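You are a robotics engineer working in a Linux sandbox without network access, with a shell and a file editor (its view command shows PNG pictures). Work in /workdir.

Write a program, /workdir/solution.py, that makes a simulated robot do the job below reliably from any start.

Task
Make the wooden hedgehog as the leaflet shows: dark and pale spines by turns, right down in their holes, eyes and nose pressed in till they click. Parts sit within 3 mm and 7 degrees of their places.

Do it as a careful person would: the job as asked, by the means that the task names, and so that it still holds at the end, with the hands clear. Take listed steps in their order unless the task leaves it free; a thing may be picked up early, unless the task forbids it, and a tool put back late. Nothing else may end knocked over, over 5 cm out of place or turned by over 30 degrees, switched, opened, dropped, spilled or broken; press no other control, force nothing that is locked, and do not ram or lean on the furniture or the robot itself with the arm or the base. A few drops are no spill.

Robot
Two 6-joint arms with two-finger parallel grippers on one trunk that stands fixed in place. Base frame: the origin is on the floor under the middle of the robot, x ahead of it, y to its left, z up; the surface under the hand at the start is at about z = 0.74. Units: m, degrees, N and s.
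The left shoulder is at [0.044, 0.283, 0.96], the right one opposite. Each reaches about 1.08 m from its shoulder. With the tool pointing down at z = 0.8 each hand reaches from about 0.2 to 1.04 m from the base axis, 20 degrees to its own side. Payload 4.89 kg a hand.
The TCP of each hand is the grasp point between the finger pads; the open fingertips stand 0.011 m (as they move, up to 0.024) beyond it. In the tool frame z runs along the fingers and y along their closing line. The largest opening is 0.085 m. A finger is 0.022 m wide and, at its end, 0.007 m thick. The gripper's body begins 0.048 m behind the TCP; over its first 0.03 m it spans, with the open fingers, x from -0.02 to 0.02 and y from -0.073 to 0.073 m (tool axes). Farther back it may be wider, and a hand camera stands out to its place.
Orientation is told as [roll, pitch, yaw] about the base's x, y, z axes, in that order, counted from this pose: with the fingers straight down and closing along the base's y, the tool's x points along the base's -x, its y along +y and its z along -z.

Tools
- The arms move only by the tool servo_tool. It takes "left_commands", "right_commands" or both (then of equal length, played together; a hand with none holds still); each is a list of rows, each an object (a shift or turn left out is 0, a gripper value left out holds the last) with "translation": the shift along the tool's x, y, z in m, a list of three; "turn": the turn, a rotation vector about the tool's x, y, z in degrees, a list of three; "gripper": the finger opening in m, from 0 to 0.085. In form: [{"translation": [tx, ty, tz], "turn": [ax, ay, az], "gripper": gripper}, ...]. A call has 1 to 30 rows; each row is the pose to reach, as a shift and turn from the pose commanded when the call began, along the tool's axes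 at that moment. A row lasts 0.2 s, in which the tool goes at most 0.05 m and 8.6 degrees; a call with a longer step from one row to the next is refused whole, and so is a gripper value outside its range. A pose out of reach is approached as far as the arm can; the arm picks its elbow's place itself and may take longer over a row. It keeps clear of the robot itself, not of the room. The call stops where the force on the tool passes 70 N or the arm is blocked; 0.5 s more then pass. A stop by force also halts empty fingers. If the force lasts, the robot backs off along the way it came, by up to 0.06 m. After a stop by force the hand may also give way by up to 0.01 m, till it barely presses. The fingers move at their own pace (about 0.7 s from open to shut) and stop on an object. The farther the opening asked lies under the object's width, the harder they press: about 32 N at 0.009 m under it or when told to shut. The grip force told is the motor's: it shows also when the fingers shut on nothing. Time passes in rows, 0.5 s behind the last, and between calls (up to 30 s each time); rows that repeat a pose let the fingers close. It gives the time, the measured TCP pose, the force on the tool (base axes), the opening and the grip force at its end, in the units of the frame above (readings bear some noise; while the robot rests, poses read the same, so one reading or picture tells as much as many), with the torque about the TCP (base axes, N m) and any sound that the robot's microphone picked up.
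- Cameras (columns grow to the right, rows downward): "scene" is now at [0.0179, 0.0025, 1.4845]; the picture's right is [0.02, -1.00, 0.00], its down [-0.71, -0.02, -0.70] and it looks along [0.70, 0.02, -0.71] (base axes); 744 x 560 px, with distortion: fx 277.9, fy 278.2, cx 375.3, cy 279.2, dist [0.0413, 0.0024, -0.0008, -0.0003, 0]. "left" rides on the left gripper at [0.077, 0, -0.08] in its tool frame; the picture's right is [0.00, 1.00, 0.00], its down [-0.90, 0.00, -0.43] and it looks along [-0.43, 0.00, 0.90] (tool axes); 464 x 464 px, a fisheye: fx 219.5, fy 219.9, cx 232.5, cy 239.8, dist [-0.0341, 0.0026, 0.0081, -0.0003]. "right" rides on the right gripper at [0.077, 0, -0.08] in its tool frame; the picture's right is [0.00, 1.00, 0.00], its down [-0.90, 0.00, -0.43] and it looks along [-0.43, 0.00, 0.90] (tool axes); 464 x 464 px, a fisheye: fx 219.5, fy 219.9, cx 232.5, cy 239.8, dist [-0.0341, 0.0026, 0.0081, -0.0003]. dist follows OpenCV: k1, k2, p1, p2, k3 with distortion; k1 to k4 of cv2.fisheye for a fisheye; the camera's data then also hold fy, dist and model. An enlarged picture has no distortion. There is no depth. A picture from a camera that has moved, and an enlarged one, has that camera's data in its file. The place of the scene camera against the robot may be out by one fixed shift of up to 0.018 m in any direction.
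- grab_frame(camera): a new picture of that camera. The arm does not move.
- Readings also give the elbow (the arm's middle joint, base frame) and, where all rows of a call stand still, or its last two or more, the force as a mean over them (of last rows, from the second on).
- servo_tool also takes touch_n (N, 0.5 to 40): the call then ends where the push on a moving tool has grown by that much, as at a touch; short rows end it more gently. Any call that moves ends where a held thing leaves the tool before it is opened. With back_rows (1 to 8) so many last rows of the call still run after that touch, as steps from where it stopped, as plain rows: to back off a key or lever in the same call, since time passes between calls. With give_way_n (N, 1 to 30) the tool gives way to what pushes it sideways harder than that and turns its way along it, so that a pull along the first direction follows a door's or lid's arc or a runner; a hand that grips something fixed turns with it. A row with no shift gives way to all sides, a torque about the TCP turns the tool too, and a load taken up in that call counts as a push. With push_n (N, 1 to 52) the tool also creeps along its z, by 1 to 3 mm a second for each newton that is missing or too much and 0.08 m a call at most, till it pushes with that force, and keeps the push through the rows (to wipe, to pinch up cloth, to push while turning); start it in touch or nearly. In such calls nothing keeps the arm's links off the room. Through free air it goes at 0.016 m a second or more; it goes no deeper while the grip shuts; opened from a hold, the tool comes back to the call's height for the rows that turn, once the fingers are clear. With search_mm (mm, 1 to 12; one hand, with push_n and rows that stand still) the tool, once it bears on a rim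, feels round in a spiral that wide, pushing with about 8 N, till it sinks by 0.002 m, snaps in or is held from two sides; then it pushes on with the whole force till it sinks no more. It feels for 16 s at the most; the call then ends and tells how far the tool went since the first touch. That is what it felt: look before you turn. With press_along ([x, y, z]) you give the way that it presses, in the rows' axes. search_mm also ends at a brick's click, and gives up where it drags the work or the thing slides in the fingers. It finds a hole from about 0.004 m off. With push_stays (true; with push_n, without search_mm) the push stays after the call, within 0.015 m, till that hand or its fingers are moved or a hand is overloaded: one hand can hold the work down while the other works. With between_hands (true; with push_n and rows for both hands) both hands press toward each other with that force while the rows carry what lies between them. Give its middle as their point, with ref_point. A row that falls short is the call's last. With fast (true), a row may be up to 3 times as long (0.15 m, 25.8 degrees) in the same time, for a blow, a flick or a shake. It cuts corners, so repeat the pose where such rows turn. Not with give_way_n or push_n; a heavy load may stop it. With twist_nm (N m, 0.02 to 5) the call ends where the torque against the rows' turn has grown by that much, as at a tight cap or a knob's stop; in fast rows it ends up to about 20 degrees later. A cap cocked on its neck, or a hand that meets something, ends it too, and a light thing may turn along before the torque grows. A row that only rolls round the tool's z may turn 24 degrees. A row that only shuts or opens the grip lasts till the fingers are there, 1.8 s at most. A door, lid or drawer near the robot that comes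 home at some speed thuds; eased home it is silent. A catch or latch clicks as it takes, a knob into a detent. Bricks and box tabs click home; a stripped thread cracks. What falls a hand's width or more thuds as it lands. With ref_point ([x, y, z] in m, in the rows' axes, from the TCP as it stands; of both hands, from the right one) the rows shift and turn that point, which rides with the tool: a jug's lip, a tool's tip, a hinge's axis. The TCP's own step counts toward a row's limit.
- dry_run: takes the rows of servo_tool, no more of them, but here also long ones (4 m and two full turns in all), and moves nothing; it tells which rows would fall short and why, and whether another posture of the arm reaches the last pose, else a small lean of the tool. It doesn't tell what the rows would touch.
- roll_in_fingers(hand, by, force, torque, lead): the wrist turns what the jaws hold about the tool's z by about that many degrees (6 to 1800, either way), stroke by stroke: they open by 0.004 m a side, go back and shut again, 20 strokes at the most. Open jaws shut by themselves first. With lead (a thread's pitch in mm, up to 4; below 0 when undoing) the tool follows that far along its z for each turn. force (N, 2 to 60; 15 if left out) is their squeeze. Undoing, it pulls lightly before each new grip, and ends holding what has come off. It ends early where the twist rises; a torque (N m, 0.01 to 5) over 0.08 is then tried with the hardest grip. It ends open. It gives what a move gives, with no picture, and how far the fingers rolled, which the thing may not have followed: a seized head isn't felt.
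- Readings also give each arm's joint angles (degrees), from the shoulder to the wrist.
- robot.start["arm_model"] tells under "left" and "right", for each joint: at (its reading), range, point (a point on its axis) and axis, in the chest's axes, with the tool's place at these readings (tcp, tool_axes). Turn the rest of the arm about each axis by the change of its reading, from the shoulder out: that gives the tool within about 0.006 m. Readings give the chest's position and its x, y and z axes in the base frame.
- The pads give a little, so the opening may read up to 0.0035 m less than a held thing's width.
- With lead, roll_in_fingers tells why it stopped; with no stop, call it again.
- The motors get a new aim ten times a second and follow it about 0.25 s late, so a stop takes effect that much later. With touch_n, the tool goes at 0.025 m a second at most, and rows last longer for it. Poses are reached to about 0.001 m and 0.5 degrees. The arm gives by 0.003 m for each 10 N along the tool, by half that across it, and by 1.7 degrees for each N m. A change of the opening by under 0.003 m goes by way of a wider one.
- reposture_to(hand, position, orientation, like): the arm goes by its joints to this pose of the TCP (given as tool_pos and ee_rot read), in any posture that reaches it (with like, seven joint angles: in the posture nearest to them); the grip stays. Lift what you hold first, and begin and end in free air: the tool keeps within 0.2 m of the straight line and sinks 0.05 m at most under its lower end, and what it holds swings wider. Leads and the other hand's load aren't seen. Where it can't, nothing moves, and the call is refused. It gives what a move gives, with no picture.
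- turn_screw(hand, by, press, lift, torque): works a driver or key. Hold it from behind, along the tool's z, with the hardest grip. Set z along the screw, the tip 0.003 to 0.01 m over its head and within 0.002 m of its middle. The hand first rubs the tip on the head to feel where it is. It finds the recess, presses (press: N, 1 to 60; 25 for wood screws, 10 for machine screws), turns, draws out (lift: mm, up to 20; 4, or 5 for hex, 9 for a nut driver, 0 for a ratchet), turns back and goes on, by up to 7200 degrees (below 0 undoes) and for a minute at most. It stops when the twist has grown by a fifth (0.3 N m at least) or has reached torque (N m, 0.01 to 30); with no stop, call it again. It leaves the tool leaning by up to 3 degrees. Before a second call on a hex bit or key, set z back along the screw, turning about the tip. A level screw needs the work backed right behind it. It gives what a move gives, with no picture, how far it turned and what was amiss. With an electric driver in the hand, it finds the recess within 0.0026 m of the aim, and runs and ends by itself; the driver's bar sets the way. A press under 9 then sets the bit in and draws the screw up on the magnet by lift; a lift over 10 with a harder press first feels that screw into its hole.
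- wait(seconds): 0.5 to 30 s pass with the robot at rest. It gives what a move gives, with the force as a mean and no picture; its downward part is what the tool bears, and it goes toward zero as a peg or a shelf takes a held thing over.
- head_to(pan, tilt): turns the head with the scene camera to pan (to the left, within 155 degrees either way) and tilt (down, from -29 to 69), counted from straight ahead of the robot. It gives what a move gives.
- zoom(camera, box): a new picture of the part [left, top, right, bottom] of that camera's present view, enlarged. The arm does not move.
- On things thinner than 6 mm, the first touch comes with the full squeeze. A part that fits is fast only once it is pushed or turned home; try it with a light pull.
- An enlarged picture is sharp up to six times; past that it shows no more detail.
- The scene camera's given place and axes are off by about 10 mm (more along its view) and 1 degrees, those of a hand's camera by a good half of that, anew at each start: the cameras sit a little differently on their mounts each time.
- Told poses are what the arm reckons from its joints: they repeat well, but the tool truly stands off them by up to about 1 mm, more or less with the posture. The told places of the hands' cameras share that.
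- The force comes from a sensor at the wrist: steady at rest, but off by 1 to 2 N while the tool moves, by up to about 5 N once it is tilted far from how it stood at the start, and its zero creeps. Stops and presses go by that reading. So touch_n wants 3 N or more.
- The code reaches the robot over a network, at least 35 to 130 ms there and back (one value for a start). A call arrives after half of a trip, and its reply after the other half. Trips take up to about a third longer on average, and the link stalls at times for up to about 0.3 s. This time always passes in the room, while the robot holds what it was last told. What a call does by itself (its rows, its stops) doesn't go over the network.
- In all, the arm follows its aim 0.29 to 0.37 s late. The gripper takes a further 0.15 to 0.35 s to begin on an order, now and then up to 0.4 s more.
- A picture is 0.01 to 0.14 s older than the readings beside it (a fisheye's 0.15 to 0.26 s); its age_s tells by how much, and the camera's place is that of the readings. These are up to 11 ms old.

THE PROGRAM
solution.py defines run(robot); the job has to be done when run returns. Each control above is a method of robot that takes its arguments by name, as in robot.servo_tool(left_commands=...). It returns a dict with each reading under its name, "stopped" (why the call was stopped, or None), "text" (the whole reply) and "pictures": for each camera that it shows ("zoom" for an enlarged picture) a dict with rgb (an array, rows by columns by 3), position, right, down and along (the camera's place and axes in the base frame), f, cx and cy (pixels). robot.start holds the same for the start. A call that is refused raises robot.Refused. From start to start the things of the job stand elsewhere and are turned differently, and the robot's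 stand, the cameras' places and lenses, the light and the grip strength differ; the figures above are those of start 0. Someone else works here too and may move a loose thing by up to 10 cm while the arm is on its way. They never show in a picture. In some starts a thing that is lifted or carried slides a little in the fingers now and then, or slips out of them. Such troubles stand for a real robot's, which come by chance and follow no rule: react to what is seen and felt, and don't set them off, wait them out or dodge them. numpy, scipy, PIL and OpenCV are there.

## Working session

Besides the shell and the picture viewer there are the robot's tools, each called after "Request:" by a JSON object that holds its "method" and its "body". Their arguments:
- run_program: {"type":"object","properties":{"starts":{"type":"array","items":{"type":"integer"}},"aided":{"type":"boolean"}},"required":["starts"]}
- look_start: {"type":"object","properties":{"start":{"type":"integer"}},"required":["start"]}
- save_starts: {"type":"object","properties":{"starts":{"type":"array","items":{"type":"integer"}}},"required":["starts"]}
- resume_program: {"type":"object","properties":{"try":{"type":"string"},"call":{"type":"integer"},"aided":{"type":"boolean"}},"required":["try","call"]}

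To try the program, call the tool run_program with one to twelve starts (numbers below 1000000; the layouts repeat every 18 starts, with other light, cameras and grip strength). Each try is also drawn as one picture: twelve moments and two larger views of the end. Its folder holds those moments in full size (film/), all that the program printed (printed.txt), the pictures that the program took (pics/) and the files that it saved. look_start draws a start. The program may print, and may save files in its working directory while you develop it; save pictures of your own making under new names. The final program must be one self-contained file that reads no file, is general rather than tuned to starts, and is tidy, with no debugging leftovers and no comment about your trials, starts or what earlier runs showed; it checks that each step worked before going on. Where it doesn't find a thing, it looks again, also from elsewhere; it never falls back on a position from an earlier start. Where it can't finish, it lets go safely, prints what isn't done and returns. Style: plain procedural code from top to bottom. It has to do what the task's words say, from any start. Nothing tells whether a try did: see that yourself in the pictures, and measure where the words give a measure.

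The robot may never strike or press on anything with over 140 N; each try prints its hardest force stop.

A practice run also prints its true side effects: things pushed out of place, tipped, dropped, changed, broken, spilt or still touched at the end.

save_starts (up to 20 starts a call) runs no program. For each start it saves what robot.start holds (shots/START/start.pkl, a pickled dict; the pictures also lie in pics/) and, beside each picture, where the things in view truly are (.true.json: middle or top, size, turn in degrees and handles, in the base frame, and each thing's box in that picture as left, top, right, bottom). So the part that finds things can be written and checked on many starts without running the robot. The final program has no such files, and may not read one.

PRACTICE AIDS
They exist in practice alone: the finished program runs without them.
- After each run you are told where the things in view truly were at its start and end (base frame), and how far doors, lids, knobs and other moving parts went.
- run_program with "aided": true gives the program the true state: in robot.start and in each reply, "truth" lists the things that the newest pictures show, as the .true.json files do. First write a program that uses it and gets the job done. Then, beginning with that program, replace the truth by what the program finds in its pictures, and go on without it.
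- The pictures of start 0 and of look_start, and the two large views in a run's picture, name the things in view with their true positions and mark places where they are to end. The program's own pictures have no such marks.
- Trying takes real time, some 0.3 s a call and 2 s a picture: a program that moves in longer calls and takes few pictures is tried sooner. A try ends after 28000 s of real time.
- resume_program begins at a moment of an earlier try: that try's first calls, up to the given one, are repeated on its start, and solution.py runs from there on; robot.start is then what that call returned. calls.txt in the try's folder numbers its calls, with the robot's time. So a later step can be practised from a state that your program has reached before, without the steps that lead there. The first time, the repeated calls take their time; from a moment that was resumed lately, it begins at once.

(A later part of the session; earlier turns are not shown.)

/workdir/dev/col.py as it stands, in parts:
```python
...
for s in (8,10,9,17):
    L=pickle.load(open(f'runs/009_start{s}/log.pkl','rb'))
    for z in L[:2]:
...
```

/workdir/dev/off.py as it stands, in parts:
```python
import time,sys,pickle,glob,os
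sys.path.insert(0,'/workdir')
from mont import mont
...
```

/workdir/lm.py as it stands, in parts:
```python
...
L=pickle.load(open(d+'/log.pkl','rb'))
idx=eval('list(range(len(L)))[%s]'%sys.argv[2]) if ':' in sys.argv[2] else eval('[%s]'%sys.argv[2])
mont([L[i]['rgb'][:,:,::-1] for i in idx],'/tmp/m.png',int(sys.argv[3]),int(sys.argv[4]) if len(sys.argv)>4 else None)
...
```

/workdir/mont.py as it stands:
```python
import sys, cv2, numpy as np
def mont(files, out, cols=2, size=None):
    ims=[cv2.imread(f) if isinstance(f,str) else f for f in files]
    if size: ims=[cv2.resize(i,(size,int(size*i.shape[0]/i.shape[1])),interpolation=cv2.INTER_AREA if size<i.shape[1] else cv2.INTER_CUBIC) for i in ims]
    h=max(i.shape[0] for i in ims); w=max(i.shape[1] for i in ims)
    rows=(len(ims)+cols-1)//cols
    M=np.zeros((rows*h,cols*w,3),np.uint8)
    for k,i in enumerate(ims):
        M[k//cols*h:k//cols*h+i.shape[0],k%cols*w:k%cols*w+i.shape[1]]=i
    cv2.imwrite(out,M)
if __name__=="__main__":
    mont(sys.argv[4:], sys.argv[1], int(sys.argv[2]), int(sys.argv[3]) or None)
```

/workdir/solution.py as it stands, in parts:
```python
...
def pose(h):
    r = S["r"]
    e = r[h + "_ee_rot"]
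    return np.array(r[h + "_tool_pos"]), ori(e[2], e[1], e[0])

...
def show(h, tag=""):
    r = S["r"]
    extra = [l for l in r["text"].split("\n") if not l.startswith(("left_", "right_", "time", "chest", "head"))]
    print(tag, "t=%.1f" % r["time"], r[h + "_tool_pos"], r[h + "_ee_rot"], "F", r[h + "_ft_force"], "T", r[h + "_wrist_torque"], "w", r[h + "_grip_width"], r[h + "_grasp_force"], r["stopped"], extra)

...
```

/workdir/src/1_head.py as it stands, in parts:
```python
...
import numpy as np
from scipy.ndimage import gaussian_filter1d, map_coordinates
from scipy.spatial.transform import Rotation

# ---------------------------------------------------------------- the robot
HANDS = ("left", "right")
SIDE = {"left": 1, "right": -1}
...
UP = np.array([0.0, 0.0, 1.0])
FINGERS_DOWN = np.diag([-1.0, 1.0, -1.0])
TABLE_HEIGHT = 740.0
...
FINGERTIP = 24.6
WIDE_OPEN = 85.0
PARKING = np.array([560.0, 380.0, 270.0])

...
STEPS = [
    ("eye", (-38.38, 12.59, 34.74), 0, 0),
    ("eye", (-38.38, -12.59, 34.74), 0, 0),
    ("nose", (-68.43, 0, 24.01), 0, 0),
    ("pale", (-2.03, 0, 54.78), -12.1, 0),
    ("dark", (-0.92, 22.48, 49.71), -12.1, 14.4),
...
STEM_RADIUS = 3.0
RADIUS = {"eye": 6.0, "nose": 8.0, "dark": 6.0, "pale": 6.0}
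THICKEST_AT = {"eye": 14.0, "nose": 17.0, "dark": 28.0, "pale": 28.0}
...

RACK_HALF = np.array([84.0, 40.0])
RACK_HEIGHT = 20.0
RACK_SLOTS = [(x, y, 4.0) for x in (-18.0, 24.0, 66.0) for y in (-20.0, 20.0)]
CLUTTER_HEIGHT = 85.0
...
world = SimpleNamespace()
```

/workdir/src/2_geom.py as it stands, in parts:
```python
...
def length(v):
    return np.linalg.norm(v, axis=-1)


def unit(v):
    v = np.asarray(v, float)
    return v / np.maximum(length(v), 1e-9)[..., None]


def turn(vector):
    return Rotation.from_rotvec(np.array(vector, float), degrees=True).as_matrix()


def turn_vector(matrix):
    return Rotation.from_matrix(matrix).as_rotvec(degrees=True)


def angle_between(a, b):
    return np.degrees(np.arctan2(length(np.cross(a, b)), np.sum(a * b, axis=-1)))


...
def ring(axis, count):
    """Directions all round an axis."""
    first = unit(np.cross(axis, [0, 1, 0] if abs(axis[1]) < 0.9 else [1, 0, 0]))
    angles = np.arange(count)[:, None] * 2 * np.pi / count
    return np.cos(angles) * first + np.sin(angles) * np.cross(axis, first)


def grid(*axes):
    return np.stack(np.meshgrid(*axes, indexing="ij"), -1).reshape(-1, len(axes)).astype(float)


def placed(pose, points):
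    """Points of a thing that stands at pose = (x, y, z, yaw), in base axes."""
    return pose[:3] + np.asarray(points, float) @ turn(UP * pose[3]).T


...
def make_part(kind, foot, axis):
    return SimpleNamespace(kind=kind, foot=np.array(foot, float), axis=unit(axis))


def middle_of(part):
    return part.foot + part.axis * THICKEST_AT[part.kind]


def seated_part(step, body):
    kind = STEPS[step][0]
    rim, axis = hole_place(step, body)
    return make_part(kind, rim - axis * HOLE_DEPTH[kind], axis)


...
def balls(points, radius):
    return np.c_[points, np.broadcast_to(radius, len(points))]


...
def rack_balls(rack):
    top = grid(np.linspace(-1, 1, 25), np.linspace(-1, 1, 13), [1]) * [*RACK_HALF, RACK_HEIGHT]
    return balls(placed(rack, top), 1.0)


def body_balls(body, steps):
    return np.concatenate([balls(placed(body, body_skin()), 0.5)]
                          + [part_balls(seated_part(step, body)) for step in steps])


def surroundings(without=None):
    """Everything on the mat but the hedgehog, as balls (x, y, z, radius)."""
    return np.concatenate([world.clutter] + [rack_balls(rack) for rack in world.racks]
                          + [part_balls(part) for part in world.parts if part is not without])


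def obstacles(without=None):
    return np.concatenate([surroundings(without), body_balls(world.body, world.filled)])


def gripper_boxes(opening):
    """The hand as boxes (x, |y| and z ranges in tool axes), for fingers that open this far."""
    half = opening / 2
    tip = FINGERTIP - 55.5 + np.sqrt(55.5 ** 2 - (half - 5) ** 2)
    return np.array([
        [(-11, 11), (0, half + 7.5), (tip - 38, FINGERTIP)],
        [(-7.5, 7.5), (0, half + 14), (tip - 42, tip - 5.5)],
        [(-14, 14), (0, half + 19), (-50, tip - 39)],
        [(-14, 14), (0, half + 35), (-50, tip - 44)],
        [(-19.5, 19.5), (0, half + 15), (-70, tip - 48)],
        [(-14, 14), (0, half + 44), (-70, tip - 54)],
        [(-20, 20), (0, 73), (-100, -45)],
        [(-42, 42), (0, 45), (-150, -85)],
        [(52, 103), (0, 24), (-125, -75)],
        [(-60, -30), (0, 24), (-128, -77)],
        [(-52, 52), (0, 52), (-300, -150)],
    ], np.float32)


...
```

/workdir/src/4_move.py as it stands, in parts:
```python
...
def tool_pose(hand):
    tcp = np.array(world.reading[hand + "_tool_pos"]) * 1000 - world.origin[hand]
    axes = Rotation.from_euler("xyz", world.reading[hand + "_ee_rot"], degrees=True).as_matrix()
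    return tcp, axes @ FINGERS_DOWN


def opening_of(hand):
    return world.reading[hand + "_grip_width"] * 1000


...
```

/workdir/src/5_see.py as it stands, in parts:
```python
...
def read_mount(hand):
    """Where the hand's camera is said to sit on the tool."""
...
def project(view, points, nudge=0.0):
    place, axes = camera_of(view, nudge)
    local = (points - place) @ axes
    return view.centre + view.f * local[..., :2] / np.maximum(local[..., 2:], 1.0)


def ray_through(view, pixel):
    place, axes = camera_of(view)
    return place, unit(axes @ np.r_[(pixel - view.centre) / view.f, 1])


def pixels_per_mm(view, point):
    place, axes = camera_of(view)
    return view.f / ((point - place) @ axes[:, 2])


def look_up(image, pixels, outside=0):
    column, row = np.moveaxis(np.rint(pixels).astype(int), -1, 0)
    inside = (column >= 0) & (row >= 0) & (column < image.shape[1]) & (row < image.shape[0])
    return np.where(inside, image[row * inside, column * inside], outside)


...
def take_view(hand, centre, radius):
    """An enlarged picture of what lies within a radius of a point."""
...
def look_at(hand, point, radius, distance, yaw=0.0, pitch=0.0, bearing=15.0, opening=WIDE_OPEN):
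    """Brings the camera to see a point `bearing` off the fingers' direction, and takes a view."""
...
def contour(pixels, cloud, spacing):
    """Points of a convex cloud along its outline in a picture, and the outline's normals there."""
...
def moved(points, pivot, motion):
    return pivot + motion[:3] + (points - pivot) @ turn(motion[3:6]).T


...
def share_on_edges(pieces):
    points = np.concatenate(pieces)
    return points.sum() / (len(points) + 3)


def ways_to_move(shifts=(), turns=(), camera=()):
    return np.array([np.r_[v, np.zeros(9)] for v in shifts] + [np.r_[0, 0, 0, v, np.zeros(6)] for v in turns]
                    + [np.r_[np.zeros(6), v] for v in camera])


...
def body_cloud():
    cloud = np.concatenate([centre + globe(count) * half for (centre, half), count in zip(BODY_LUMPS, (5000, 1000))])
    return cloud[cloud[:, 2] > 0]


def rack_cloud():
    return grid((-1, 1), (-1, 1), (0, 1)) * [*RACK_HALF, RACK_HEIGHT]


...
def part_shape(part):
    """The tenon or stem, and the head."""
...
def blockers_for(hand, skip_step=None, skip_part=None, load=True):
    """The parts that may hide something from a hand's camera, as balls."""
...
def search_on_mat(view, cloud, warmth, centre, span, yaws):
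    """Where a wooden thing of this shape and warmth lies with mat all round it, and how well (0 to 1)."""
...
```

View /tmp/m.png

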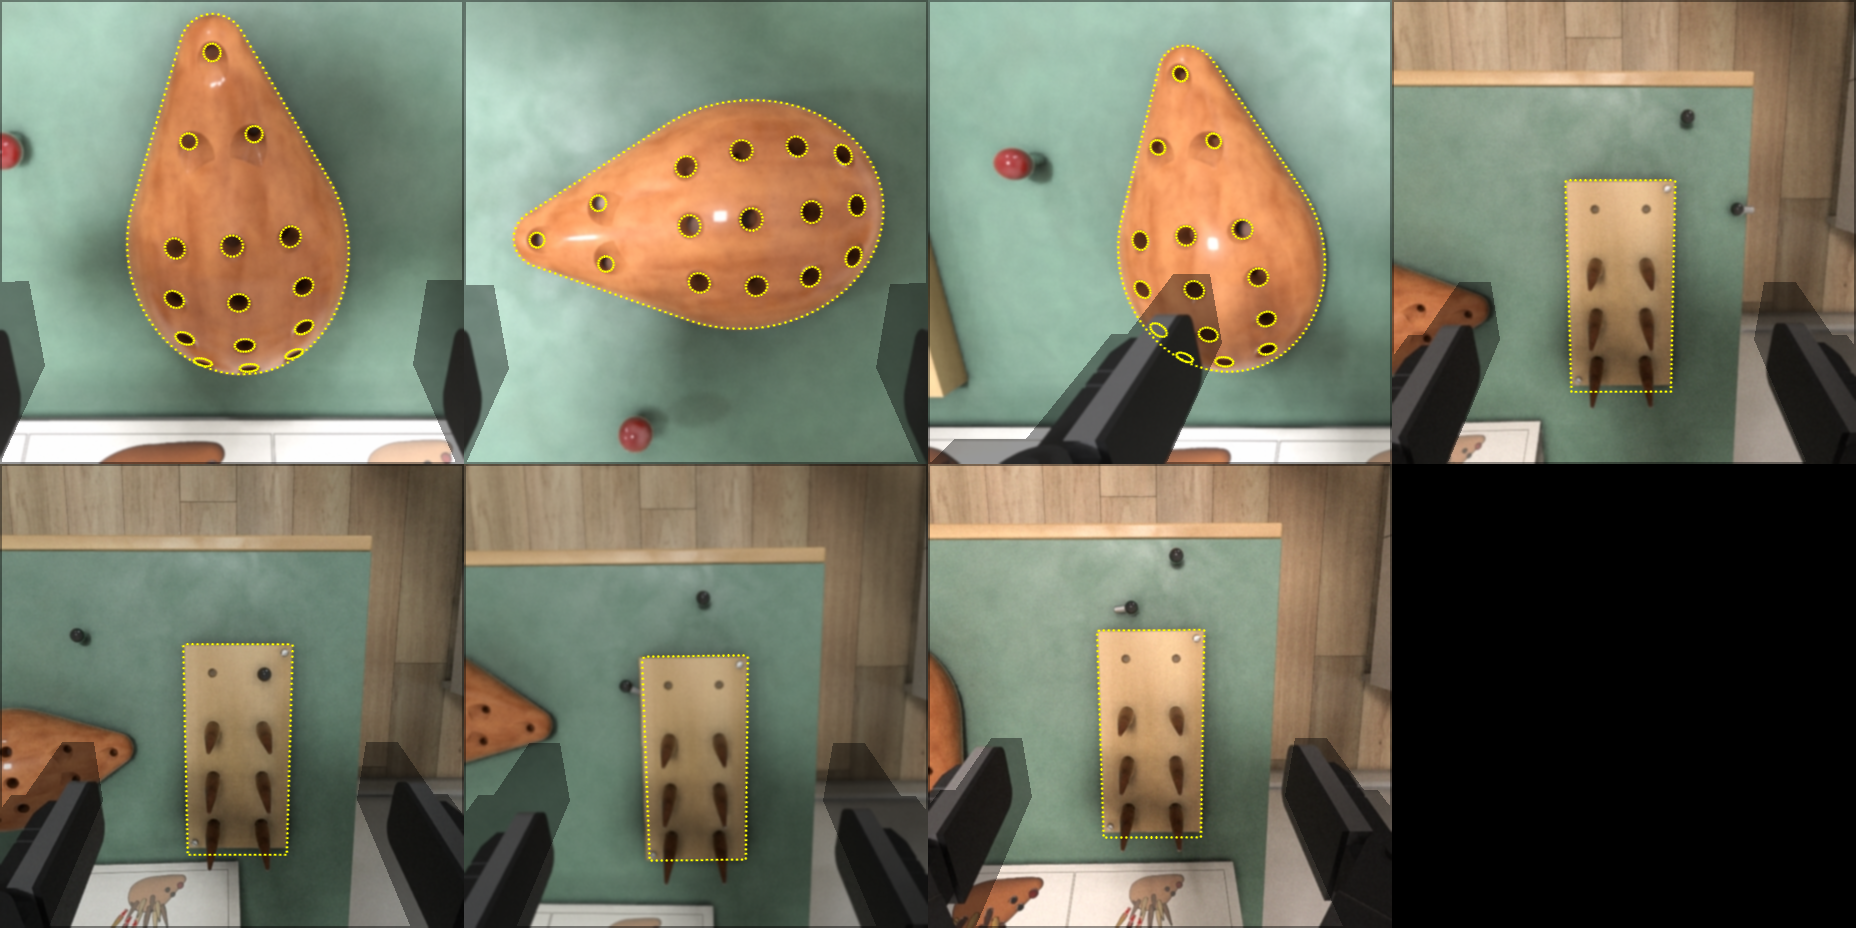

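```bash
cd /workdir && python3 - <<'E'
s=open('src/2_geom.py').read()
s=s.replace('''    return np.concatenate([surroundings(without), body_balls(world.body, world.filled)])
''','''    if world.body is None:
        return surroundings(without)
    return np.concatenate([surroundings(without), body_balls(world.body, world.filled)])
''')
s=s.replace("(tip - 38, FINGERTIP)]","(tip - 38, min(tip + 1, FINGERTIP))]")
open('src/2_geom.py','w').write(s)
s=open('src/1_head.py').read()
s=s.replace("from scipy.ndimage import gaussian_filter1d, map_coordinates\n","from scipy.ndimage import gaussian_filter1d\nfrom scipy.optimize import least_squares\n")
s=s.replace("RACK_HALF = np.array([84.0, 40.0])","RACK_HALF = np.array([84.0, 41.0])")
s=s.replace("PARKING =","SURVEY_SPOTS = [(780.0, 120.0), (760.0, -20.0), (720.0, 260.0)]\nPARKING =")
open('src/1_head.py','w').write(s)
E
cat > src/6_find.py <<'E'
# ---------------------------------------------------------------- finding things

def wide_views(hand):
    """Views of the table from high up, from one place after another."""
    for x, y in SURVEY_SPOTS:
        yield look_at(hand, np.array([x, y * SIDE[hand], 0]), 290, 400)


def on_plane(view, pixel, height):
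    place, direction = ray_through(view, pixel)
    return place + direction * (height - place[2]) / direction[2]


def view_middle(view):
    return on_plane(view, np.array(view.clear.shape) / 2, 0)


def search_body(view, centre, span):
    """The body's pose, if the view shows it anywhere within a span of that point."""
    rough, score = search_on_mat(view, body_cloud(), 0.7, centre, span, range(0, 360, 15))
    if score < 0.3:
        return None
    body, quality, _ = fit_body([view], rough, 3, 0.7 if view.hand in world.calibrated else 6)
    return body if quality > 0.55 else None


def find_body(hand):
    """Looks for the body where it was, then all over the table; tells whether it was found."""
    wide = wide_views(hand)
    while True:
        if world.body is not None:
            view = look_at(hand, placed(world.body, [5, 0, 30]), 130, 300)
            body = search_body(view, world.body, 90)
            if body is not None:
                world.body = body
                return True
        view = next(wide, None)
        if view is None:
            return False
        rough, score = search_on_mat(view, body_cloud(), 0.7, view_middle(view), 270, range(0, 360, 15))
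        if score > 0.3:
            world.body = rough


def calibrate(hand):
    """Finds how the hand's camera truly sits, and the mat's height, from views of the body."""
    views, seen = [], []
    for distance, yaw, pitch, bearing in ((330, -20, 0, 20), (190, 60, 0, 15), (165, -20, 20, 25), (190, -100, 0, 15)):
        views.append(look_at(hand, placed(world.body, [5, 0, 45]), 100, distance, yaw * SIDE[hand], pitch, bearing))
        body = search_body(views[-1], world.body, 36)
        if body is None:
            return False
        seen.append(project(views[-1], placed(body, [rim for _, rim, _, _ in STEPS])))

    def misfit(unknown):
        rims = placed(unknown[:4], [rim for _, rim, _, _ in STEPS])
        gaps = [(project(view, rims, unknown[4:]) - pixels).ravel() for view, pixels in zip(views, seen)]
        return np.concatenate(gaps + [unknown[4:] / [5, 5, 5, 0.5, 0.5, 0.5]])

    solved = least_squares(misfit, np.r_[world.body, np.zeros(6)])
    if solved.fun.std() > 2.5:
        return False
    camera = world.camera[hand]
    camera.error = camera.error + solved.x[4:]
    body, quality, nudge = fit_body(views, solved.x[:4], 1, 3, np.diag([3, 3, 3, 0.5, 0.5, 0.5]))
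    camera.error = camera.error + nudge
    world.origin[hand] = world.origin[hand] + UP * body[2]
    world.body = body * [1, 1, 0, 1]
    return quality > 0.7


def find_rack(hand, wide):
    """Notes the rack on a hand's side and the spines in it; tells whether there was one."""
    rough, score = search_on_mat(wide, rack_cloud(), 0.42, view_middle(wide), 150, (-12, 0, 12))
    if score < 0.4:
        return False
    view = look_at(hand, rough[:3] + UP * RACK_HEIGHT, 110, 280)
    ways = ways_to_move(np.diag([3, 3, 0.5]), [UP * 2])
    motion, pieces = fit_shape([view], [(placed(rough, rack_cloud()), FROM_WOOD_TO_MAT)], rough[:3], ways,
                               (6, 2, 1), blockers_for(hand))
    if share_on_edges(pieces) < 0.5:
        return False
    rack = rough + [motion[0], motion[1], 0, motion[5]]
    board = np.median(look_up(view.light, project(view, rack_balls(rack)[:, :3])))
    feet = placed(rack, RACK_SLOTS)
    stems = project(view, feet[:, None] + np.arange(25, 70, 3)[:, None] * UP)
    kind = "dark" if np.median(look_up(view.light, stems)) < board - 0.65 else "pale"
    world.racks.append(rack)
    world.parts += [make_part(kind, foot, UP) for foot in feet]
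    return True


def disc(radius):
    return cv2.getStructuringElement(cv2.MORPH_ELLIPSE, (2 * round(radius) + 1,) * 2)


def map_table(views):
    """Notes the mat's bounds, and the leaflet and other things on it that must not be touched."""
    xs, ys = np.arange(480, 1100, 4), np.arange(-560, 560, 4)
    cells = grid(xs, ys, [0]).reshape(len(xs), len(ys), 3)
    seen, mat, paper = np.zeros((3, len(xs), len(ys)), np.uint8)
    own = [placed(world.body, body_cloud())] + [placed(rack, rack_cloud()) for rack in world.racks]
    own += [part_shape(part)[1][0] for part in world.parts]
    for view in views:
        clear = view.clear.copy()
        for cloud in own:
            cv2.fillConvexPoly(clear, cv2.convexHull(project(view, cloud).astype(np.int32)), 0)
        clear, warmth, light = (look_up(image, project(view, cells))
                                for image in (cv2.erode(clear, disc(3)), view.warmth, view.light))
        green = clear & (warmth < 0.11)
        seen |= clear
        mat |= green
        paper |= clear & ~green & (warmth < 0.33) & (light > np.median(light[green > 0]))
    mat = cv2.morphologyEx(mat, cv2.MORPH_OPEN, disc(1))
    world.mat_from = np.array([xs[mat.sum(1) > 25][0], ys[mat.sum(0) > 15][0]])
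    world.mat_to = np.array([xs[-1], ys[mat.sum(0) > 15][-1]])
    stuff = seen & ~mat & (room_on_mat(cells) > 6)
    stuff = cv2.morphologyEx(stuff, cv2.MORPH_OPEN, disc(3))
    paper = cv2.morphologyEx(cv2.morphologyEx(paper, cv2.MORPH_OPEN, disc(1)), cv2.MORPH_CLOSE, disc(14))
    inward = cv2.distanceTransform(1 - mat, cv2.DIST_L2, 3) * 4
    cells[..., 2] = np.where(cv2.dilate(paper, disc(4)), np.minimum(1.3 * inward, CLUTTER_HEIGHT), CLUTTER_HEIGHT)
    keep = stuff - cv2.erode(stuff, disc(1))
    keep[::3, ::3] = 1
    world.clutter = balls(cells[(keep & stuff & (inward < 80)) > 0], 4.0)


def room_on_mat(points):
    """How far points lie within the mat's edges."""
    return np.minimum(points[..., :2] - world.mat_from, world.mat_to - points[..., :2]).min(-1)


def spot_beads(view, kind):
    """The pixels where a view seems to show such a bead, the likeliest first."""
    radius = RADIUS[kind] * pixels_per_mm(view, view_middle(view) + 14 * UP)
    if kind == "nose":
        likely = np.clip((view.warmth - 0.6) / 0.3, 0, 1)
    else:
        around = cv2.morphologyEx(view.light, cv2.MORPH_CLOSE, np.ones((int(4 * radius),) * 2))
        likely = np.clip([(around - view.light) / 0.35, (view.warmth - 0.04) / 0.08, (0.47 - view.warmth) / 0.12], 0, 1).prod(0)
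    inner, middle, outer = (cv2.filter2D(np.where(view.clear, likely, 0.5).astype(np.float32), -1, disc(k * radius).astype(np.float32))
                            for k in (0.85, 1.2, 1.7))
    score = inner / disc(0.85 * radius).sum() - 1.5 * (outer - middle) / (disc(1.7 * radius).sum() - disc(1.2 * radius).sum())
    return peaks(score * view.clear, 2 * radius, 0.3)


def peaks(score, apart, least):
    found = []
    score = score.astype(np.float32)
    while score.max() > least and len(found) < 12:
        found.append(cv2.minMaxLoc(score)[3])
        cv2.circle(score, found[-1], int(apart), 0, -1)
    return [np.array(pixel, float) for pixel in found]


def look_aslant(hand, point, radius):
    """A view of a point from a side where nothing stands in front of it."""
    things = obstacles()
    towards = things[:, :3] - point

    def open_sight(yaw):
        along = towards @ turn(UP * yaw) @ unit([-1, 0, 1.7])
        gap = np.sqrt(length(towards) ** 2 - along ** 2 + 1e-6) - things[:, 3]
        return min(gap[along > 8].min(initial=12), 12) - abs(yaw) / 60

    yaw = max((0, -45, 45, -90, 90), key=open_sight)
    return look_at(hand, point, radius, 220, yaw, pitch=-10, bearing=20)


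def crossing(rays):
    """The point nearest to some rays."""
    across = [np.eye(3) - np.outer(direction, direction) for _, direction in rays]
    return np.linalg.solve(sum(across), sum(a @ place for a, (place, _) in zip(across, rays)))


def part_around(kind, middle, axis):
    return make_part(kind, middle - unit(axis) * THICKEST_AT[kind], axis)


def inspect_bead(hand, kind, near):
    """Looks closely at what seemed to be a bead; gives its place, or None if it is none."""
    views, rays = [], []
    for aslant in (False, True):
        view = look_aslant(hand, near, 35) if aslant else look_at(hand, near, 35, 210, pitch=12, bearing=15)
        spots = spot_beads(view, kind)
        if not spots:
            return None
        pixel = min(spots[:2], key=lambda spot: length(spot - project(view, near)))
        near = on_plane(view, pixel, near[2])
        views.append(view)
        rays.append(ray_through(view, pixel))
    middle = crossing(rays)
    blockers = np.concatenate([blockers_for(hand)] + [rack_balls(rack) + [0, 0, -3, 3] for rack in world.racks])
    bead, _, quality = fit_part(views, part_around(kind, middle, UP), ways_to_move(np.diag([1, 1, 2])), 2.5, blockers)
    middle = middle_of(bead)
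    if quality < 0.5 or not 3 < middle[2] < 70:
        return None
    if abs(middle[2] - THICKEST_AT[kind]) < 3.5:
        return part_around(kind, np.r_[middle[:2], THICKEST_AT[kind]], UP)
    slope = (RADIUS[kind] - STEM_RADIUS) / THICKEST_AT[kind]
    ways = ways_to_move(np.eye(3) * 0.3, [UP * 8])
    lying, stem, _ = max((fit_part(views, part_around(kind, middle, level + UP * slope), ways, 2, blockers)
                          for level in ring(UP, 24)), key=lambda fit: fit[1])
    return lying if middle[2] < RADIUS[kind] + 4 or stem > 0.7 else bead


def find_beads(hand, kind, wide, wanted):
    """Notes beads that a wide view shows, till so many are known."""
    for pixel in spot_beads(wide, kind):
        known = [part for part in world.parts if part.kind == kind]
        if len(known) >= wanted:
            return
        known += [seated_part(step, world.body) for step in world.filled]
        near = on_plane(wide, pixel, 14)
        ours = np.array([pose[:2] for pose in world.racks + [world.body]])
        taken = any(length(project(wide, middle_of(part)) - pixel) < 8 * pixels_per_mm(wide, near) for part in known)
        if not taken and room_on_mat(near) > -15 and length(ours - near[:2]).min() < 260:
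            bead = inspect_bead(hand, kind, near)
            if bead and all(length(middle_of(bead) - middle_of(part)) > 8 for part in known):
                world.parts.append(bead)


def survey():
    """Finds the body, the racks and the beads; tells whether the work can begin."""
    wide = {}
    for hand in HANDS:
        if not any(find_body(hand) and calibrate(hand) for _ in range(3)):
            return False
        world.calibrated.add(hand)
        wide[hand] = next((view for view in wide_views(hand) if find_rack(hand, view)), None)
        if wide[hand] is None:
            return False
    map_table(wide.values())
    for hand in reversed(HANDS):
        find_beads(hand, "nose", wide[hand], 1)
        find_beads(hand, "eye", wide[hand], 2)
    return True


def begin(robot):
    world.__dict__.update(
        robot=robot, reading=robot.start, clicks=0, origin={hand: UP * TABLE_HEIGHT for hand in HANDS},
        held=dict.fromkeys(HANDS), calibrated=set(), body=None, filled=[], racks=[], parts=[],
        clutter=np.zeros((0, 4)))
    world.camera = {hand: read_mount(hand) for hand in HANDS}


E
cat > dev/log.py <<'E'

# ======== development logging ========
import pickle, time, traceback, copy, inspect as _insp
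np.set_printoptions(precision=1, suppress=True, linewidth=200)
DEV = SimpleNamespace(views=[], truth=None, t0=time.time(), n=0, depth=0)

def _f(v):
    if isinstance(v, SimpleNamespace):
        if hasattr(v, "rgb"): return "v%d" % v.id
        if hasattr(v, "foot"): return "%s%s%s" % (v.kind, _f(middle_of(v)), _f(np.degrees(np.arcsin(v.axis[:2]))))
        return "{" + " ".join("%s=%s" % (k, _f(x)) for k, x in v.__dict__.items()) + "}"
    if isinstance(v, np.ndarray):
        if v.shape == (3, 3): return "R" + _f(Rotation.from_matrix(v @ FINGERS_DOWN).as_euler("xyz", degrees=True))
        return "[" + " ".join("%.1f" % x for x in v) + "]" if v.ndim == 1 and v.size < 13 else "."
    if isinstance(v, (float, np.floating)): return "%.2f" % v
    if isinstance(v, (list, tuple)): return "(" + ",".join(_f(x) for x in v[:8]) + ")"
    return str(v)[:70]

def say(*a):
    print("%4.0f" % world.reading["time"], " " * DEV.depth, *[x if isinstance(x, str) else _f(x) for x in a])

def _trace(name, enter=False):
    if name not in globals(): return
    fn = globals()[name]
    def w(*a, **k):
        if enter: say(">" + name, *a)
        DEV.depth += 1
        try: r = fn(*a, **k)
        finally: DEV.depth -= 1
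        say(name, *(() if enter else a), "->", r)
        return r
    globals()[name] = w

def _truth(name, near=None):
    T = [t for t in DEV.truth or [] if name in t["name"]]
    out = [np.r_[np.array(t["centre"]) * 1000 - [0, 0, 740], t.get("yaw", 0), t.get("tilt", 0)] for t in T]
    return out if near is None or not out else min(out, key=lambda o: length(o[:3] - near))

_make_view = make_view
def make_view(hand, picture):
    v = _make_view(hand, picture)
    v.id = len(DEV.views)
    state = copy.deepcopy({k: x for k, x in world.__dict__.items() if k not in ("robot", "reading", "camera", "clutter")})
    state["clutter"] = world.clutter
    state["reading"] = {k: x for k, x in world.reading.items() if k not in ("pictures", "arm_model", "truth")}
    state["camera"] = {h: SimpleNamespace(error=c.error.copy(), mat_hue=c.mat_hue, place=c.place, axes=c.axes) for h, c in world.camera.items()}
    DEV.views.append(dict(hand=hand, picture=dict(picture), state=state, truth=DEV.truth, dots=[], tag=[f.function for f in _insp.stack()[2:7] if f.function not in ("w", "look_at")][0]))
    return v

_fit_shape = fit_shape
def fit_shape(views, shape, pivot, ways, reaches, blockers, solid=False):
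    m, p = _fit_shape(views, shape, pivot, ways, reaches, blockers, solid)
    for v in views:
        dots = []
        for cloud, _ in shape:
            c = moved(cloud, pivot, m)
            dots.append(project(v, contour(project(v, c, m[6:]), c, 6)[0], m[6:]))
        DEV.views[v.id]["dots"].append((np.concatenate(dots).astype(np.float32), share_on_edges(p), pivot))
    return m, p

_NAMES = {"dark": "walnut", "pale": "maple", "eye": "eye", "nose": "nose"}
_fit_part = fit_part
def fit_part(views, part, *a, **k):
    r = _fit_part(views, part, *a, **k)
    if _insp.stack()[1].function not in ("<genexpr>", "<listcomp>"):
        c = r[0].foot + r[0].axis * {"eye": 10, "nose": 12.5}.get(part.kind, 38.25)
        t = _truth(_NAMES[part.kind], c)
        say("fit_part", views, part, "->", r, *(("ERR", c - t[:3], "tilt %.0f/%.0f" % (angle_between(r[0].axis, UP), t[4])) if len(t) else ()))
    return r

_fit_body = fit_body
def fit_body(views, *a, **k):
    r = _fit_body(views, *a, **k)
    say("fit_body", views, "->", r[:2], *_truth("body"))
    return r

_move = move
def move(hand, stops, **k):
    r = _move(hand, stops, **k)
    p, R = tool_pose(hand)
    e, a = p - stops[-1][0], length(turn_vector(R.T @ stops[-1][1]))
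    extra = [l for l in world.reading["text"].split("\n") if "reach" in l or "heard" in l]
    if r or k.get("touch") or length(e) > 2.5 or extra or DEV.verbose:
        say("move", hand, p, R, "off", e, a, "F", np.array(world.reading[hand + "_ft_force"]), "w", opening_of(hand), (r or "")[:60], " ".join(extra)[:100])
    return r
DEV.verbose = False

_set_fingers = set_fingers
def set_fingers(hand, opening):
    _set_fingers(hand, opening)
    say("fingers", opening, "->", opening_of(hand), "F", np.array(world.reading[hand + "_ft_force"]), world.reading[hand + "_grasp_force"], " ".join(l for l in world.reading["text"].split("\n") if "heard" in l))

for _n in "calibrate find_rack inspect_bead inspect_spine pick_up insert press_bead relocate drag_body do_step find_part check_work put_in_rack reseat".split(): _trace(_n, True)
for _n in "search_on_mat find_body choose_plan plan_drag look_at_load".split(): _trace(_n)

class _Spy:
    def __init__(self, robot): self._r = robot
    def __getattr__(self, n):
        f = getattr(self._r, n)
        if n != "zoom": return f
        def z(**k):
            r = f(**k); DEV.truth = r.get("truth"); return r
        return z

_run = run
def run(robot):
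    try:
        _run(_Spy(robot))
    except Exception:
        print(traceback.format_exc())
    pickle.dump(DEV.views, open("log.pkl", "wb"))
    print("cams", [world.camera[h].error.round(2).tolist() for h in HANDS], world.origin)
    print("END filled", len(world.filled), "views", len(DEV.views), "robot %.0fs real %.0fs" % (world.reading["time"], time.time() - DEV.t0))
E
cat > build.sh <<'E'
#!/bin/sh
# build.sh [extra files] -> solution.py
cd /workdir && cat src/[0-9]*.py "$@" > solution.py && python3 -m py_compile solution.py
E
chmod +x build.sh
cat > /tmp/r1.py <<'E'
def run(robot):
    begin(robot)
    DEV.verbose = True
    print(survey())
    print(world.racks, world.mat_from, world.mat_to, len(world.clutter))
    for p in world.parts[5:7]+world.parts[12:]: say(p)
    take_view("left", world.body[:3], 100)
E
cat > dev/show.py <<'E'
# show.py RUN SLICE COLS SIZE : montage of logged views with the fitted outlines
import sys,pickle,glob,cv2,numpy as np
sys.path.insert(0,'/workdir')
from mont import mont
def render(L,i,dots=True):
    z=L[i]; im=z['picture']['rgb'][:,:,::-1].copy()
    D=z['dots']; keep=[]
    for d in sorted(D,key=lambda d:-d[1]):
        if all(np.linalg.norm(d[2]-k[2])>5 for k in keep): keep.append(d)
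    if dots:
      for d in keep:
        for u in d[0]:
            if abs(u).max()<2000: cv2.circle(im,tuple(int(v*16) for v in u),6,(0,255,255),-1,cv2.LINE_AA,4)
    cv2.putText(im,'%d %s'%(i,z['tag']),(4,20),0,.7,(255,255,255),2)
    return im
if __name__=='__main__':
    ims=[]
    for r in sys.argv[1].split(','):
      for d in sorted(glob.glob('/workdir/runs/%s*'%r)):
        L=pickle.load(open(d+'/log.pkl','rb'))
        a=sys.argv[2]
        idx=[i for i,z in enumerate(L) if z['tag'] in a.split(',')] if a[0].isalpha() else eval('list(range(len(L)))[%s]'%a) if ':' in a else eval('[%s]'%a)
        ims+=[render(L,i,len(sys.argv)<6) for i in idx]
    mont(ims,'/tmp/m.png',int(sys.argv[3]),int(sys.argv[4]))
E
./build.sh /tmp/r1.py dev/log.py
```

```text
(no output)
```

Request:
{"method": "run_program", "body": {"starts": [5,6,10], "aided": true}}

```text
start 5: the program ran to its end; ended at 102 s after 66 calls; force stops 0; side effects: none; picture: runs/010_start5/film.png
truly, at the start (base frame, m): hedgehog body middle [0.757, 0.055, 0.77], turned 88.0 degrees; walnut spine middle [0.79, 0.245, 0.782], turned -90.0 degrees; maple spine middle [0.79, -0.125, 0.782], turned -90.0 degrees; walnut spine middle [0.79, 0.205, 0.782], turned -90.0 degrees; maple spine middle [0.79, -0.165, 0.782], turned -90.0 degrees; walnut spine middle [0.832, 0.245, 0.782], turned -90.0 degrees; maple spine middle [0.832, -0.125, 0.782], turned -90.0 degrees; walnut spine middle [0.832, 0.205, 0.782], turned -90.0 degrees; maple spine middle [0.832, -0.165, 0.782], turned -90.0 degrees; walnut spine middle [0.874, 0.245, 0.782], turned -90.0 degrees; maple spine middle [0.874, -0.125, 0.782], turned -90.0 degrees; walnut spine middle [0.874, 0.205, 0.782],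 turned -90.0 degrees; maple spine middle [0.874, -0.165, 0.782], turned -90.0 degrees; glass nose middle [0.697, -0.127, 0.752], turned -97.0 degrees; bog oak bowl middle [0.742, -0.264, 0.78], turned -94.0 degrees; olive bowl middle [0.747, -0.334, 0.78], turned -98.0 degrees
truly, at the end (base frame, m): hedgehog body middle [0.757, 0.055, 0.77], turned 88.0 degrees; walnut spine middle [0.79, 0.245, 0.782], turned -90.0 degrees; maple spine middle [0.79, -0.125, 0.782], turned -90.0 degrees; walnut spine middle [0.79, 0.205, 0.782], turned -90.0 degrees; maple spine middle [0.79, -0.165, 0.782], turned -90.0 degrees; walnut spine middle [0.832, 0.245, 0.782], turned -90.0 degrees; maple spine middle [0.832, -0.125, 0.782], turned -90.0 degrees; walnut spine middle [0.832, 0.205, 0.782], turned -90.0 degrees; maple spine middle [0.832, -0.165, 0.782], turned -90.0 degrees; walnut spine middle [0.874, 0.245, 0.782], turned -90.0 degrees; maple spine middle [0.874, -0.125, 0.782], turned -90.0 degrees; walnut spine middle [0.874, 0.205, 0.782], turned -90.0 degrees; maple spine middle [0.874, -0.165, 0.782], turned -90.0 degrees; glass eye middle [0.713, 0.305, 0.75], turned 170.0 degrees; glass eye middle [0.759, 0.304, 0.75], turned 160.0 degrees; glass nose middle [0.697, -0.127, 0.752], turned -97.0 degrees
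-18.6 92.9] off [0.2 -0.1 -0.2] 0.26 F [1.0 0.2 -0.2] w 85.30  
  78   fit_part (v21,v22) eye[891.8 187.8 0.9][0.0 0.0] -> (eye[891.7 189.3 2.3][0.0 0.0],0.34,0.53)
  78  inspect_bead -> None
  78  >inspect_bead right eye [1037.6 -133.3 14.0]
  82   move right [1014.2 -155.0 135.3] R[9.9 -21.7 -1.0] off [0.1 0.4 1.3] 0.21 F [-2.0 1.5 0.8] w 85.70  
  84   move right [975.0 -155.8 136.4] R[1.5 -14.9 -0.1] off [0.6 -0.4 0.1] 0.26 F [0.3 0.2 0.2] w 85.30  
  84   fit_part (v23,v24) eye[990.8 -154.2 40.6][0.0 0.0] -> (eye[989.7 -152.6 39.4][0.0 0.0],0.32,0.46)
  84  inspect_bead -> None
  84  >inspect_bead right eye [732.0 -312.8 14.0]
  87   move right [779.3 -313.9 128.2] R[0.1 11.8 0.0] off [-0.3 0.2 -0.6] 0.22 F [-0.4 -0.1 0.3] w 85.30  
  89   move right [727.5 -274.4 138.3] R[-0.1 -9.9 0.0] off [0.4 -0.5 -0.2] 0.14 F [0.4 0.1 0.0] w 85.30  
  89   fit_part (v25,v26) eye[757.3 -253.4 -75.7][0.0 0.0] -> (eye[757.8 -255.1 -76.7][0.0 0.0],0.38,0.76)
  89  inspect_bead -> None
  89  >inspect_bead left eye [759.9 303.9 14.0]
  92   move right [560.1 -380.4 269.9] R[-0.1 0.1 0.1] off [0.1 -0.4 -0.1] 0.17 F [0.3 0.3 0.2] w 85.30  
  95   move left [807.4 305.4 129.6] R[-0.3 11.9 -0.1] off [-0.2 0.5 0.2] 0.31 F [0.7 -0.2 -0.6] w 85.30  
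  97   move left [739.7 304.1 139.7] R[0.2 -10.1 0.0] off [0.8 -0.3 0.6] 0.22 F [-0.7 -0.2 0.0] w 85.30  
  97   fit_part (v27,v28) eye[759.2 303.4 16.2][0.0 0.0] -> (eye[759.2 303.7 13.9][0.0 0.0],0.65,0.59) ERR [0.2 -0.3 -0.1] tilt 0/0
  97  inspect_bead -> eye[759.2 303.7 14.0][0.0 0.0]
  97  >inspect_bead left eye [713.3 304.7 14.0]
  99   move left [760.8 305.7 129.4] R[-0.2 12.1 -0.1] off [-0.2 0.0 -0.0] 0.23 F [1.0 0.1 -0.3] w 85.30  
 102   move left [693.7 305.8 139.0] R[0.3 -9.9 -0.1] off [0.1 0.3 -0.1] 0.32 F [-0.6 -0.4 -0.4] w 85.30  
 102   fit_part (v29,v30) eye[713.9 304.6 15.3][0.0 0.0] -> (eye[713.4 304.6 13.5][0.0 0.0],0.60,0.61) ERR [0.4 -0.4 -0.5] tilt 0/0
 102  inspect_bead -> eye[713.4 304.6 14.0][0.0 0.0]
True
[array([808.6, 223.9,   0. ,   0.1]), array([ 808.4, -143.7,    0. ,   -0.1])] [ 656 -560] [1096  328] 1234
 102  dark[874.6 244.0 32.0][0.0 0.0]
 102  pale[790.3 -163.7 32.0][0.0 0.0]
 102  nose[697.5 -125.5 17.0][0.0 0.0]
 102  eye[759.2 303.7 14.0][0.0 0.0]
 102  eye[713.4 304.6 14.0][0.0 0.0]
cams [[-0.07, 7.02, 5.23, -0.13, -0.49, 0.14], [-1.86, 6.28, -6.85, -0.28, 0.03, 0.08]] {'left': array([  0. ,   0. , 740.2]), 'right': array([  0. ,   0. , 741.8])}
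END filled 0 views 32 robot 102s real 143s

start 6: the program ran to its end; ended at 64 s after 40 calls; force stops 0; side effects: none; picture: runs/010_start6/film.png
truly, at the start (base frame, m): hedgehog body middle [0.79, -0.019, 0.77], turned 34.0 degrees; walnut spine middle [0.79, 0.195, 0.782], turned -90.0 degrees; maple spine middle [0.79, -0.175, 0.782], turned -90.0 degrees; walnut spine middle [0.79, 0.155, 0.782], turned -90.0 degrees; maple spine middle [0.79, -0.215, 0.782], turned -90.0 degrees; walnut spine middle [0.832, 0.195, 0.782], turned -90.0 degrees; maple spine middle [0.832, -0.175, 0.782], turned -90.0 degrees; walnut spine middle [0.832, 0.155, 0.782], turned -90.0 degrees; maple spine middle [0.832, -0.215, 0.782], turned -90.0 degrees; walnut spine middle [0.874, 0.195, 0.782], turned -90.0 degrees; maple spine middle [0.874, -0.175, 0.782], turned -90.0 degrees; walnut spine middle [0.874, 0.155, 0.782], turned -90.0 degrees; maple spine middle [0.874, -0.215, 0.782], turned -90.0 degrees; glass nose middle [0.712, -0.132, 0.752], turned -46.0 degrees; bog oak bowl middle [0.742, -0.314, 0.78], turned -94.0 degrees; olive bowl middle [0.747, -0.384, 0.78], turned -98.0 degrees
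truly, at the end (base frame, m): hedgehog body middle [0.79, -0.019, 0.77], turned 34.0 degrees; walnut spine middle [0.79, 0.195, 0.782], turned -90.0 degrees; maple spine middle [0.79, -0.175, 0.782], turned -90.0 degrees; walnut spine middle [0.79, 0.155, 0.782], turned -90.0 degrees; maple spine middle [0.79, -0.215, 0.782], turned -90.0 degrees; walnut spine middle [0.832, 0.195, 0.782], turned -90.0 degrees; maple spine middle [0.832, -0.175, 0.782], turned -90.0 degrees; walnut spine middle [0.832, 0.155, 0.782], turned -90.0 degrees; maple spine middle [0.832, -0.215, 0.782], turned -90.0 degrees; walnut spine middle [0.874, 0.195, 0.782], turned -90.0 degrees; maple spine middle [0.874, -0.175, 0.782], turned -90.0 degrees; walnut spine middle [0.874, 0.155, 0.782], turned -90.0 degrees; maple spine middle [0.874, -0.215, 0.782], turned -90.0 degrees; glass eye middle [0.675, 0.117, 0.75], turned -51.0 degrees; glass nose middle [0.712, -0.132, 0.752], turned -46.0 degrees; leaflet middle [1.035, -0.111, 0.873], turned -89.0 degrees
0, 15) -> ([792.7 -14.6 0.0 36.0],0.71)
  46   fit_body (v12) -> ([794.3 -16.9 -21.2 35.0],0.97) [790.0 -19.0 30.0 34.0 0.0]
  49   move right [811.5 -39.1 133.9] R[0.0 -0.2 -60.2] off [0.3 -0.5 -0.3] 0.28 F [-0.2 -0.1 0.1] w 85.20  
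  49   search_on_mat v13 . 0.70 [794.7 -19.6 -20.6 34.9] 36 range(0, 360, 15) -> ([797.7 -15.6 0.0 34.5],0.66)
  49   fit_body (v13) -> ([796.0 -16.3 -2.2 34.7],0.31) [790.0 -19.0 30.0 34.0 0.0]
  49  calibrate -> False
  53   move right [795.9 -16.7 225.4] R[-0.1 0.1 0.0] off [0.4 0.3 -0.1] 0.14 F [-0.5 -0.3 -0.4] w 85.20  
  53   search_on_mat v14 . 0.70 [794.7 -19.6 -20.6 34.9] 90 range(0, 360, 15) -> ([794.7 -14.6 0.0 36.0],0.68)
  53   fit_body (v14) -> ([794.7 -16.6 -4.8 34.9],0.38) [790.0 -19.0 30.0 34.0 0.0]
  55   move right [750.5 -120.2 313.1] R[0.1 0.0 0.0] off [-0.3 -0.0 0.4] 0.10 F [-0.5 0.1 -0.3] w 85.20  
  55   search_on_mat v15 . 0.70 [708.3 -121.2 0.0] 270 range(0, 360, 15) -> ([790.3 -22.2 0.0 36.0],0.59)
  58   move right [790.7 -19.6 245.8] R[0.0 0.1 0.0] off [-0.3 -0.2 -0.3] 0.10 F [-0.2 0.2 -0.1] w 85.20  
  58   search_on_mat v16 . 0.70 [790.3 -22.2 0.0 36.0] 90 range(0, 360, 15) -> ([794.3 -15.2 0.0 36.0],0.69)
  58   fit_body (v16) -> ([794.7 -20.0 -21.6 35.0],0.99) [790.0 -19.0 30.0 34.0 0.0]
  58  find_body right -> True
  58  >calibrate right
  60   move right [763.2 -30.6 259.6] R[0.1 0.0 19.9] off [0.6 -0.1 -0.2] 0.14 F [0.0 -0.1 -0.3] w 85.20  
  60   search_on_mat v17 . 0.70 [794.7 -20.0 -21.6 35.0] 36 range(0, 360, 15) -> ([792.7 -15.0 0.0 36.0],0.71)
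  60   fit_body (v17) -> ([794.3 -17.0 -21.6 35.0],0.99) [790.0 -19.0 30.0 34.0 0.0]
  64   move right [811.5 -39.2 133.5] R[-0.2 -0.1 -60.1] off [0.3 -0.2 0.2] 0.25 F [0.0 -0.2 0.1] w 85.20  
  64   search_on_mat v18 . 0.70 [794.7 -20.0 -21.6 35.0] 36 range(0, 360, 15) -> ([797.7 -16.0 0.0 34.5],0.66)
  64   fit_body (v18) -> ([795.1 -18.3 -5.9 34.6],0.38) [790.0 -19.0 30.0 34.0 0.0]
  64  calibrate -> False
False
Traceback (most recent call last):
  File "solution.py", line 1065, in run
    _run(_Spy(robot))
    ~~~~^^^^^^^^^^^^^
  File "solution.py", line 955, in run
    print(world.racks, world.mat_from, world.mat_to, len(world.clutter))
                       ^^^^^^^^^^^^^^
AttributeError: 'types.SimpleNamespace' object has no attribute 'mat_from'

cams [[2.39, 0.42, -3.43, 0.36, -0.47, -0.47], [0.0, 0.0, 0.0, 0.0, 0.0, 0.0]] {'left': array([  0. ,   0. , 742.7]), 'right': array([  0.,   0., 740.])}
END filled 0 views 19 robot 64s real 92s

start 10: the program ran to its end; ended at 117 s after 74 calls; force stops 0; side effects: none; picture: runs/010_start10/film.png
truly, at the start (base frame, m): hedgehog body middle [0.716, -0.021, 0.77], turned -100.0 degrees; walnut spine middle [0.74, 0.195, 0.782], turned -90.0 degrees; maple spine middle [0.74, -0.175, 0.782], turned -90.0 degrees; walnut spine middle [0.74, 0.155, 0.782], turned -90.0 degrees; maple spine middle [0.74, -0.215, 0.782], turned -90.0 degrees; walnut spine middle [0.782, 0.195, 0.782], turned -90.0 degrees; maple spine middle [0.782, -0.175, 0.782], turned -90.0 degrees; walnut spine middle [0.782, 0.155, 0.782], turned -90.0 degrees; maple spine middle [0.782, -0.215, 0.782], turned -90.0 degrees; walnut spine middle [0.824, 0.195, 0.782], turned -90.0 degrees; maple spine middle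 [0.824, -0.175, 0.782], turned -90.0 degrees; walnut spine middle [0.824, 0.155, 0.782], turned -90.0 degrees; maple spine middle [0.824, -0.215, 0.782], turned -90.0 degrees; glass eye middle [0.629, 0.183, 0.75], turned -177.0 degrees; glass eye middle [0.7, 0.123, 0.745], turned 7.0 degrees; glass nose middle [0.623, -0.148, 0.752], turned -138.0 degrees
truly, at the end (base frame, m): hedgehog body middle [0.716, -0.021, 0.77], turned -100.0 degrees; walnut spine middle [0.74, 0.195, 0.782], turned -90.0 degrees; maple spine middle [0.74, -0.175, 0.782], turned -90.0 degrees; walnut spine middle [0.74, 0.155, 0.782], turned -90.0 degrees; maple spine middle [0.74, -0.215, 0.782], turned -90.0 degrees; walnut spine middle [0.782, 0.195, 0.782], turned -90.0 degrees; maple spine middle [0.782, -0.175, 0.782], turned -90.0 degrees; walnut spine middle [0.782, 0.155, 0.782], turned -90.0 degrees; maple spine middle [0.782, -0.215, 0.782], turned -90.0 degrees; walnut spine middle [0.824, 0.195, 0.782], turned -90.0 degrees; maple spine middle [0.824, -0.175, 0.782], turned -90.0 degrees; walnut spine middle [0.824, 0.155, 0.782], turned -90.0 degrees; maple spine middle [0.824, -0.215, 0.782], turned -90.0 degrees; glass eye middle [0.629, 0.183, 0.75], turned -177.0 degrees; glass eye middle [0.7, 0.123, 0.745], turned 7.0 degrees; glass nose middle [0.623, -0.148, 0.752], turned -138.0 degrees
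left eye [834.2 -149.9 14.0]
  92   move left [840.5 -117.3 135.6] R[-15.0 -8.2 -0.1] off [0.2 1.3 0.4] 0.48 F [-1.2 1.3 0.5] w 85.10  
  96   move left [828.4 -126.3 137.2] R[4.0 -12.9 -90.7] off [0.6 -0.3 -0.8] 0.16 F [0.2 1.4 -0.8] w 85.10  
  96   fit_part (v26,v27) eye[841.3 -155.3 4.6][0.0 0.0] -> (eye[840.1 -156.2 3.8][0.0 0.0],0.07,0.42) ERR [140.1 -279.2 -5.2] tilt 0/79
  96  inspect_bead -> None
  96  >inspect_bead left eye [851.5 206.7 14.0]
 100   move left [890.6 209.4 134.0] R[-1.4 7.1 -0.4] off [0.7 -0.1 0.8] 0.20 F [-0.3 0.2 0.4] w 85.10  
 103   move left [822.4 213.1 139.0] R[0.0 -9.8 -44.9] off [0.0 0.5 -0.5] 0.22 F [0.1 0.9 1.1] w 85.10  
 103   fit_part (v28,v29) eye[844.5 202.1 -17.2][0.0 0.0] -> (eye[843.9 203.5 -19.9][0.0 0.0],0.34,0.43) ERR [143.9 80.5 -28.9] tilt 0/79
 103  inspect_bead -> None
 103  >inspect_bead left eye [957.0 -253.0 14.0]
 106   move left [916.5 -176.5 133.7] R[-26.3 -24.5 1.3] off [-5.3 14.2 0.6] 1.83 F [-1.0 1.4 1.3] w 85.10  left hand out of reach, approached as far as the arm can: row 12 (row 12: joint 3 at its end (1 is a
 106  inspect_bead -> None
 106  >inspect_bead left eye [695.0 195.1 14.0]
 110   move left [743.4 195.2 129.5] R[-0.3 12.2 -0.2] off [0.0 -0.1 -0.1] 0.38 F [0.0 0.2 0.7] w 85.10  
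 112   move left [676.3 196.1 139.3] R[0.3 -10.0 -0.2] off [-0.1 0.2 -0.2] 0.33 F [0.4 0.6 1.1] w 85.10  
 112   fit_part (v31,v32) eye[699.5 205.6 -39.4][0.0 0.0] -> (eye[699.0 206.1 -40.2][0.0 0.0],0.06,0.33) ERR [70.0 23.1 -54.2] tilt 0/0
 112  inspect_bead -> None
 112  >inspect_bead left eye [696.9 122.7 14.0]
 114   move left [746.0 123.1 129.7] R[-0.1 12.1 0.2] off [0.7 0.2 0.1] 0.26 F [0.4 0.5 0.3] w 85.10  
 116   move left [677.7 120.3 139.4] R[0.1 -10.0 0.2] off [0.1 -0.3 -0.1] 0.24 F [-0.2 1.4 1.2] w 85.10  
 116   fit_part (v33,v34) eye[698.1 120.1 6.7][0.0 0.0] -> (eye[698.2 119.6 4.5][0.0 0.0],0.46,0.64) ERR [-1.8 -3.4 -4.5] tilt 0/79
 116  inspect_bead -> eye[698.2 119.6 4.3][-28.4 -58.7]
True
[array([757.3, 174.5,   0. ,  -0.2]), array([ 759.7, -195.3,    0. ,    0.1])] [ 604 -512] [1096  276] 1201
 116  dark[823.3 194.2 32.0][0.0 0.0]
 116  pale[741.7 -215.3 32.0][0.0 0.0]
 116  nose[624.7 -148.4 17.0][0.0 0.0]
 116  eye[630.9 182.6 14.0][0.0 0.0]
 116  eye[698.2 119.6 4.3][-28.4 -58.7]
cams [[0.96, -9.48, -4.43, 0.64, 0.06, 0.77], [-4.59, -0.48, 10.05, 0.35, 0.22, -0.42]] {'left': array([  0. ,   0. , 739.8]), 'right': array([  0. ,   0. , 741.4])}
END filled 0 views 36 robot 116s real 163s
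```

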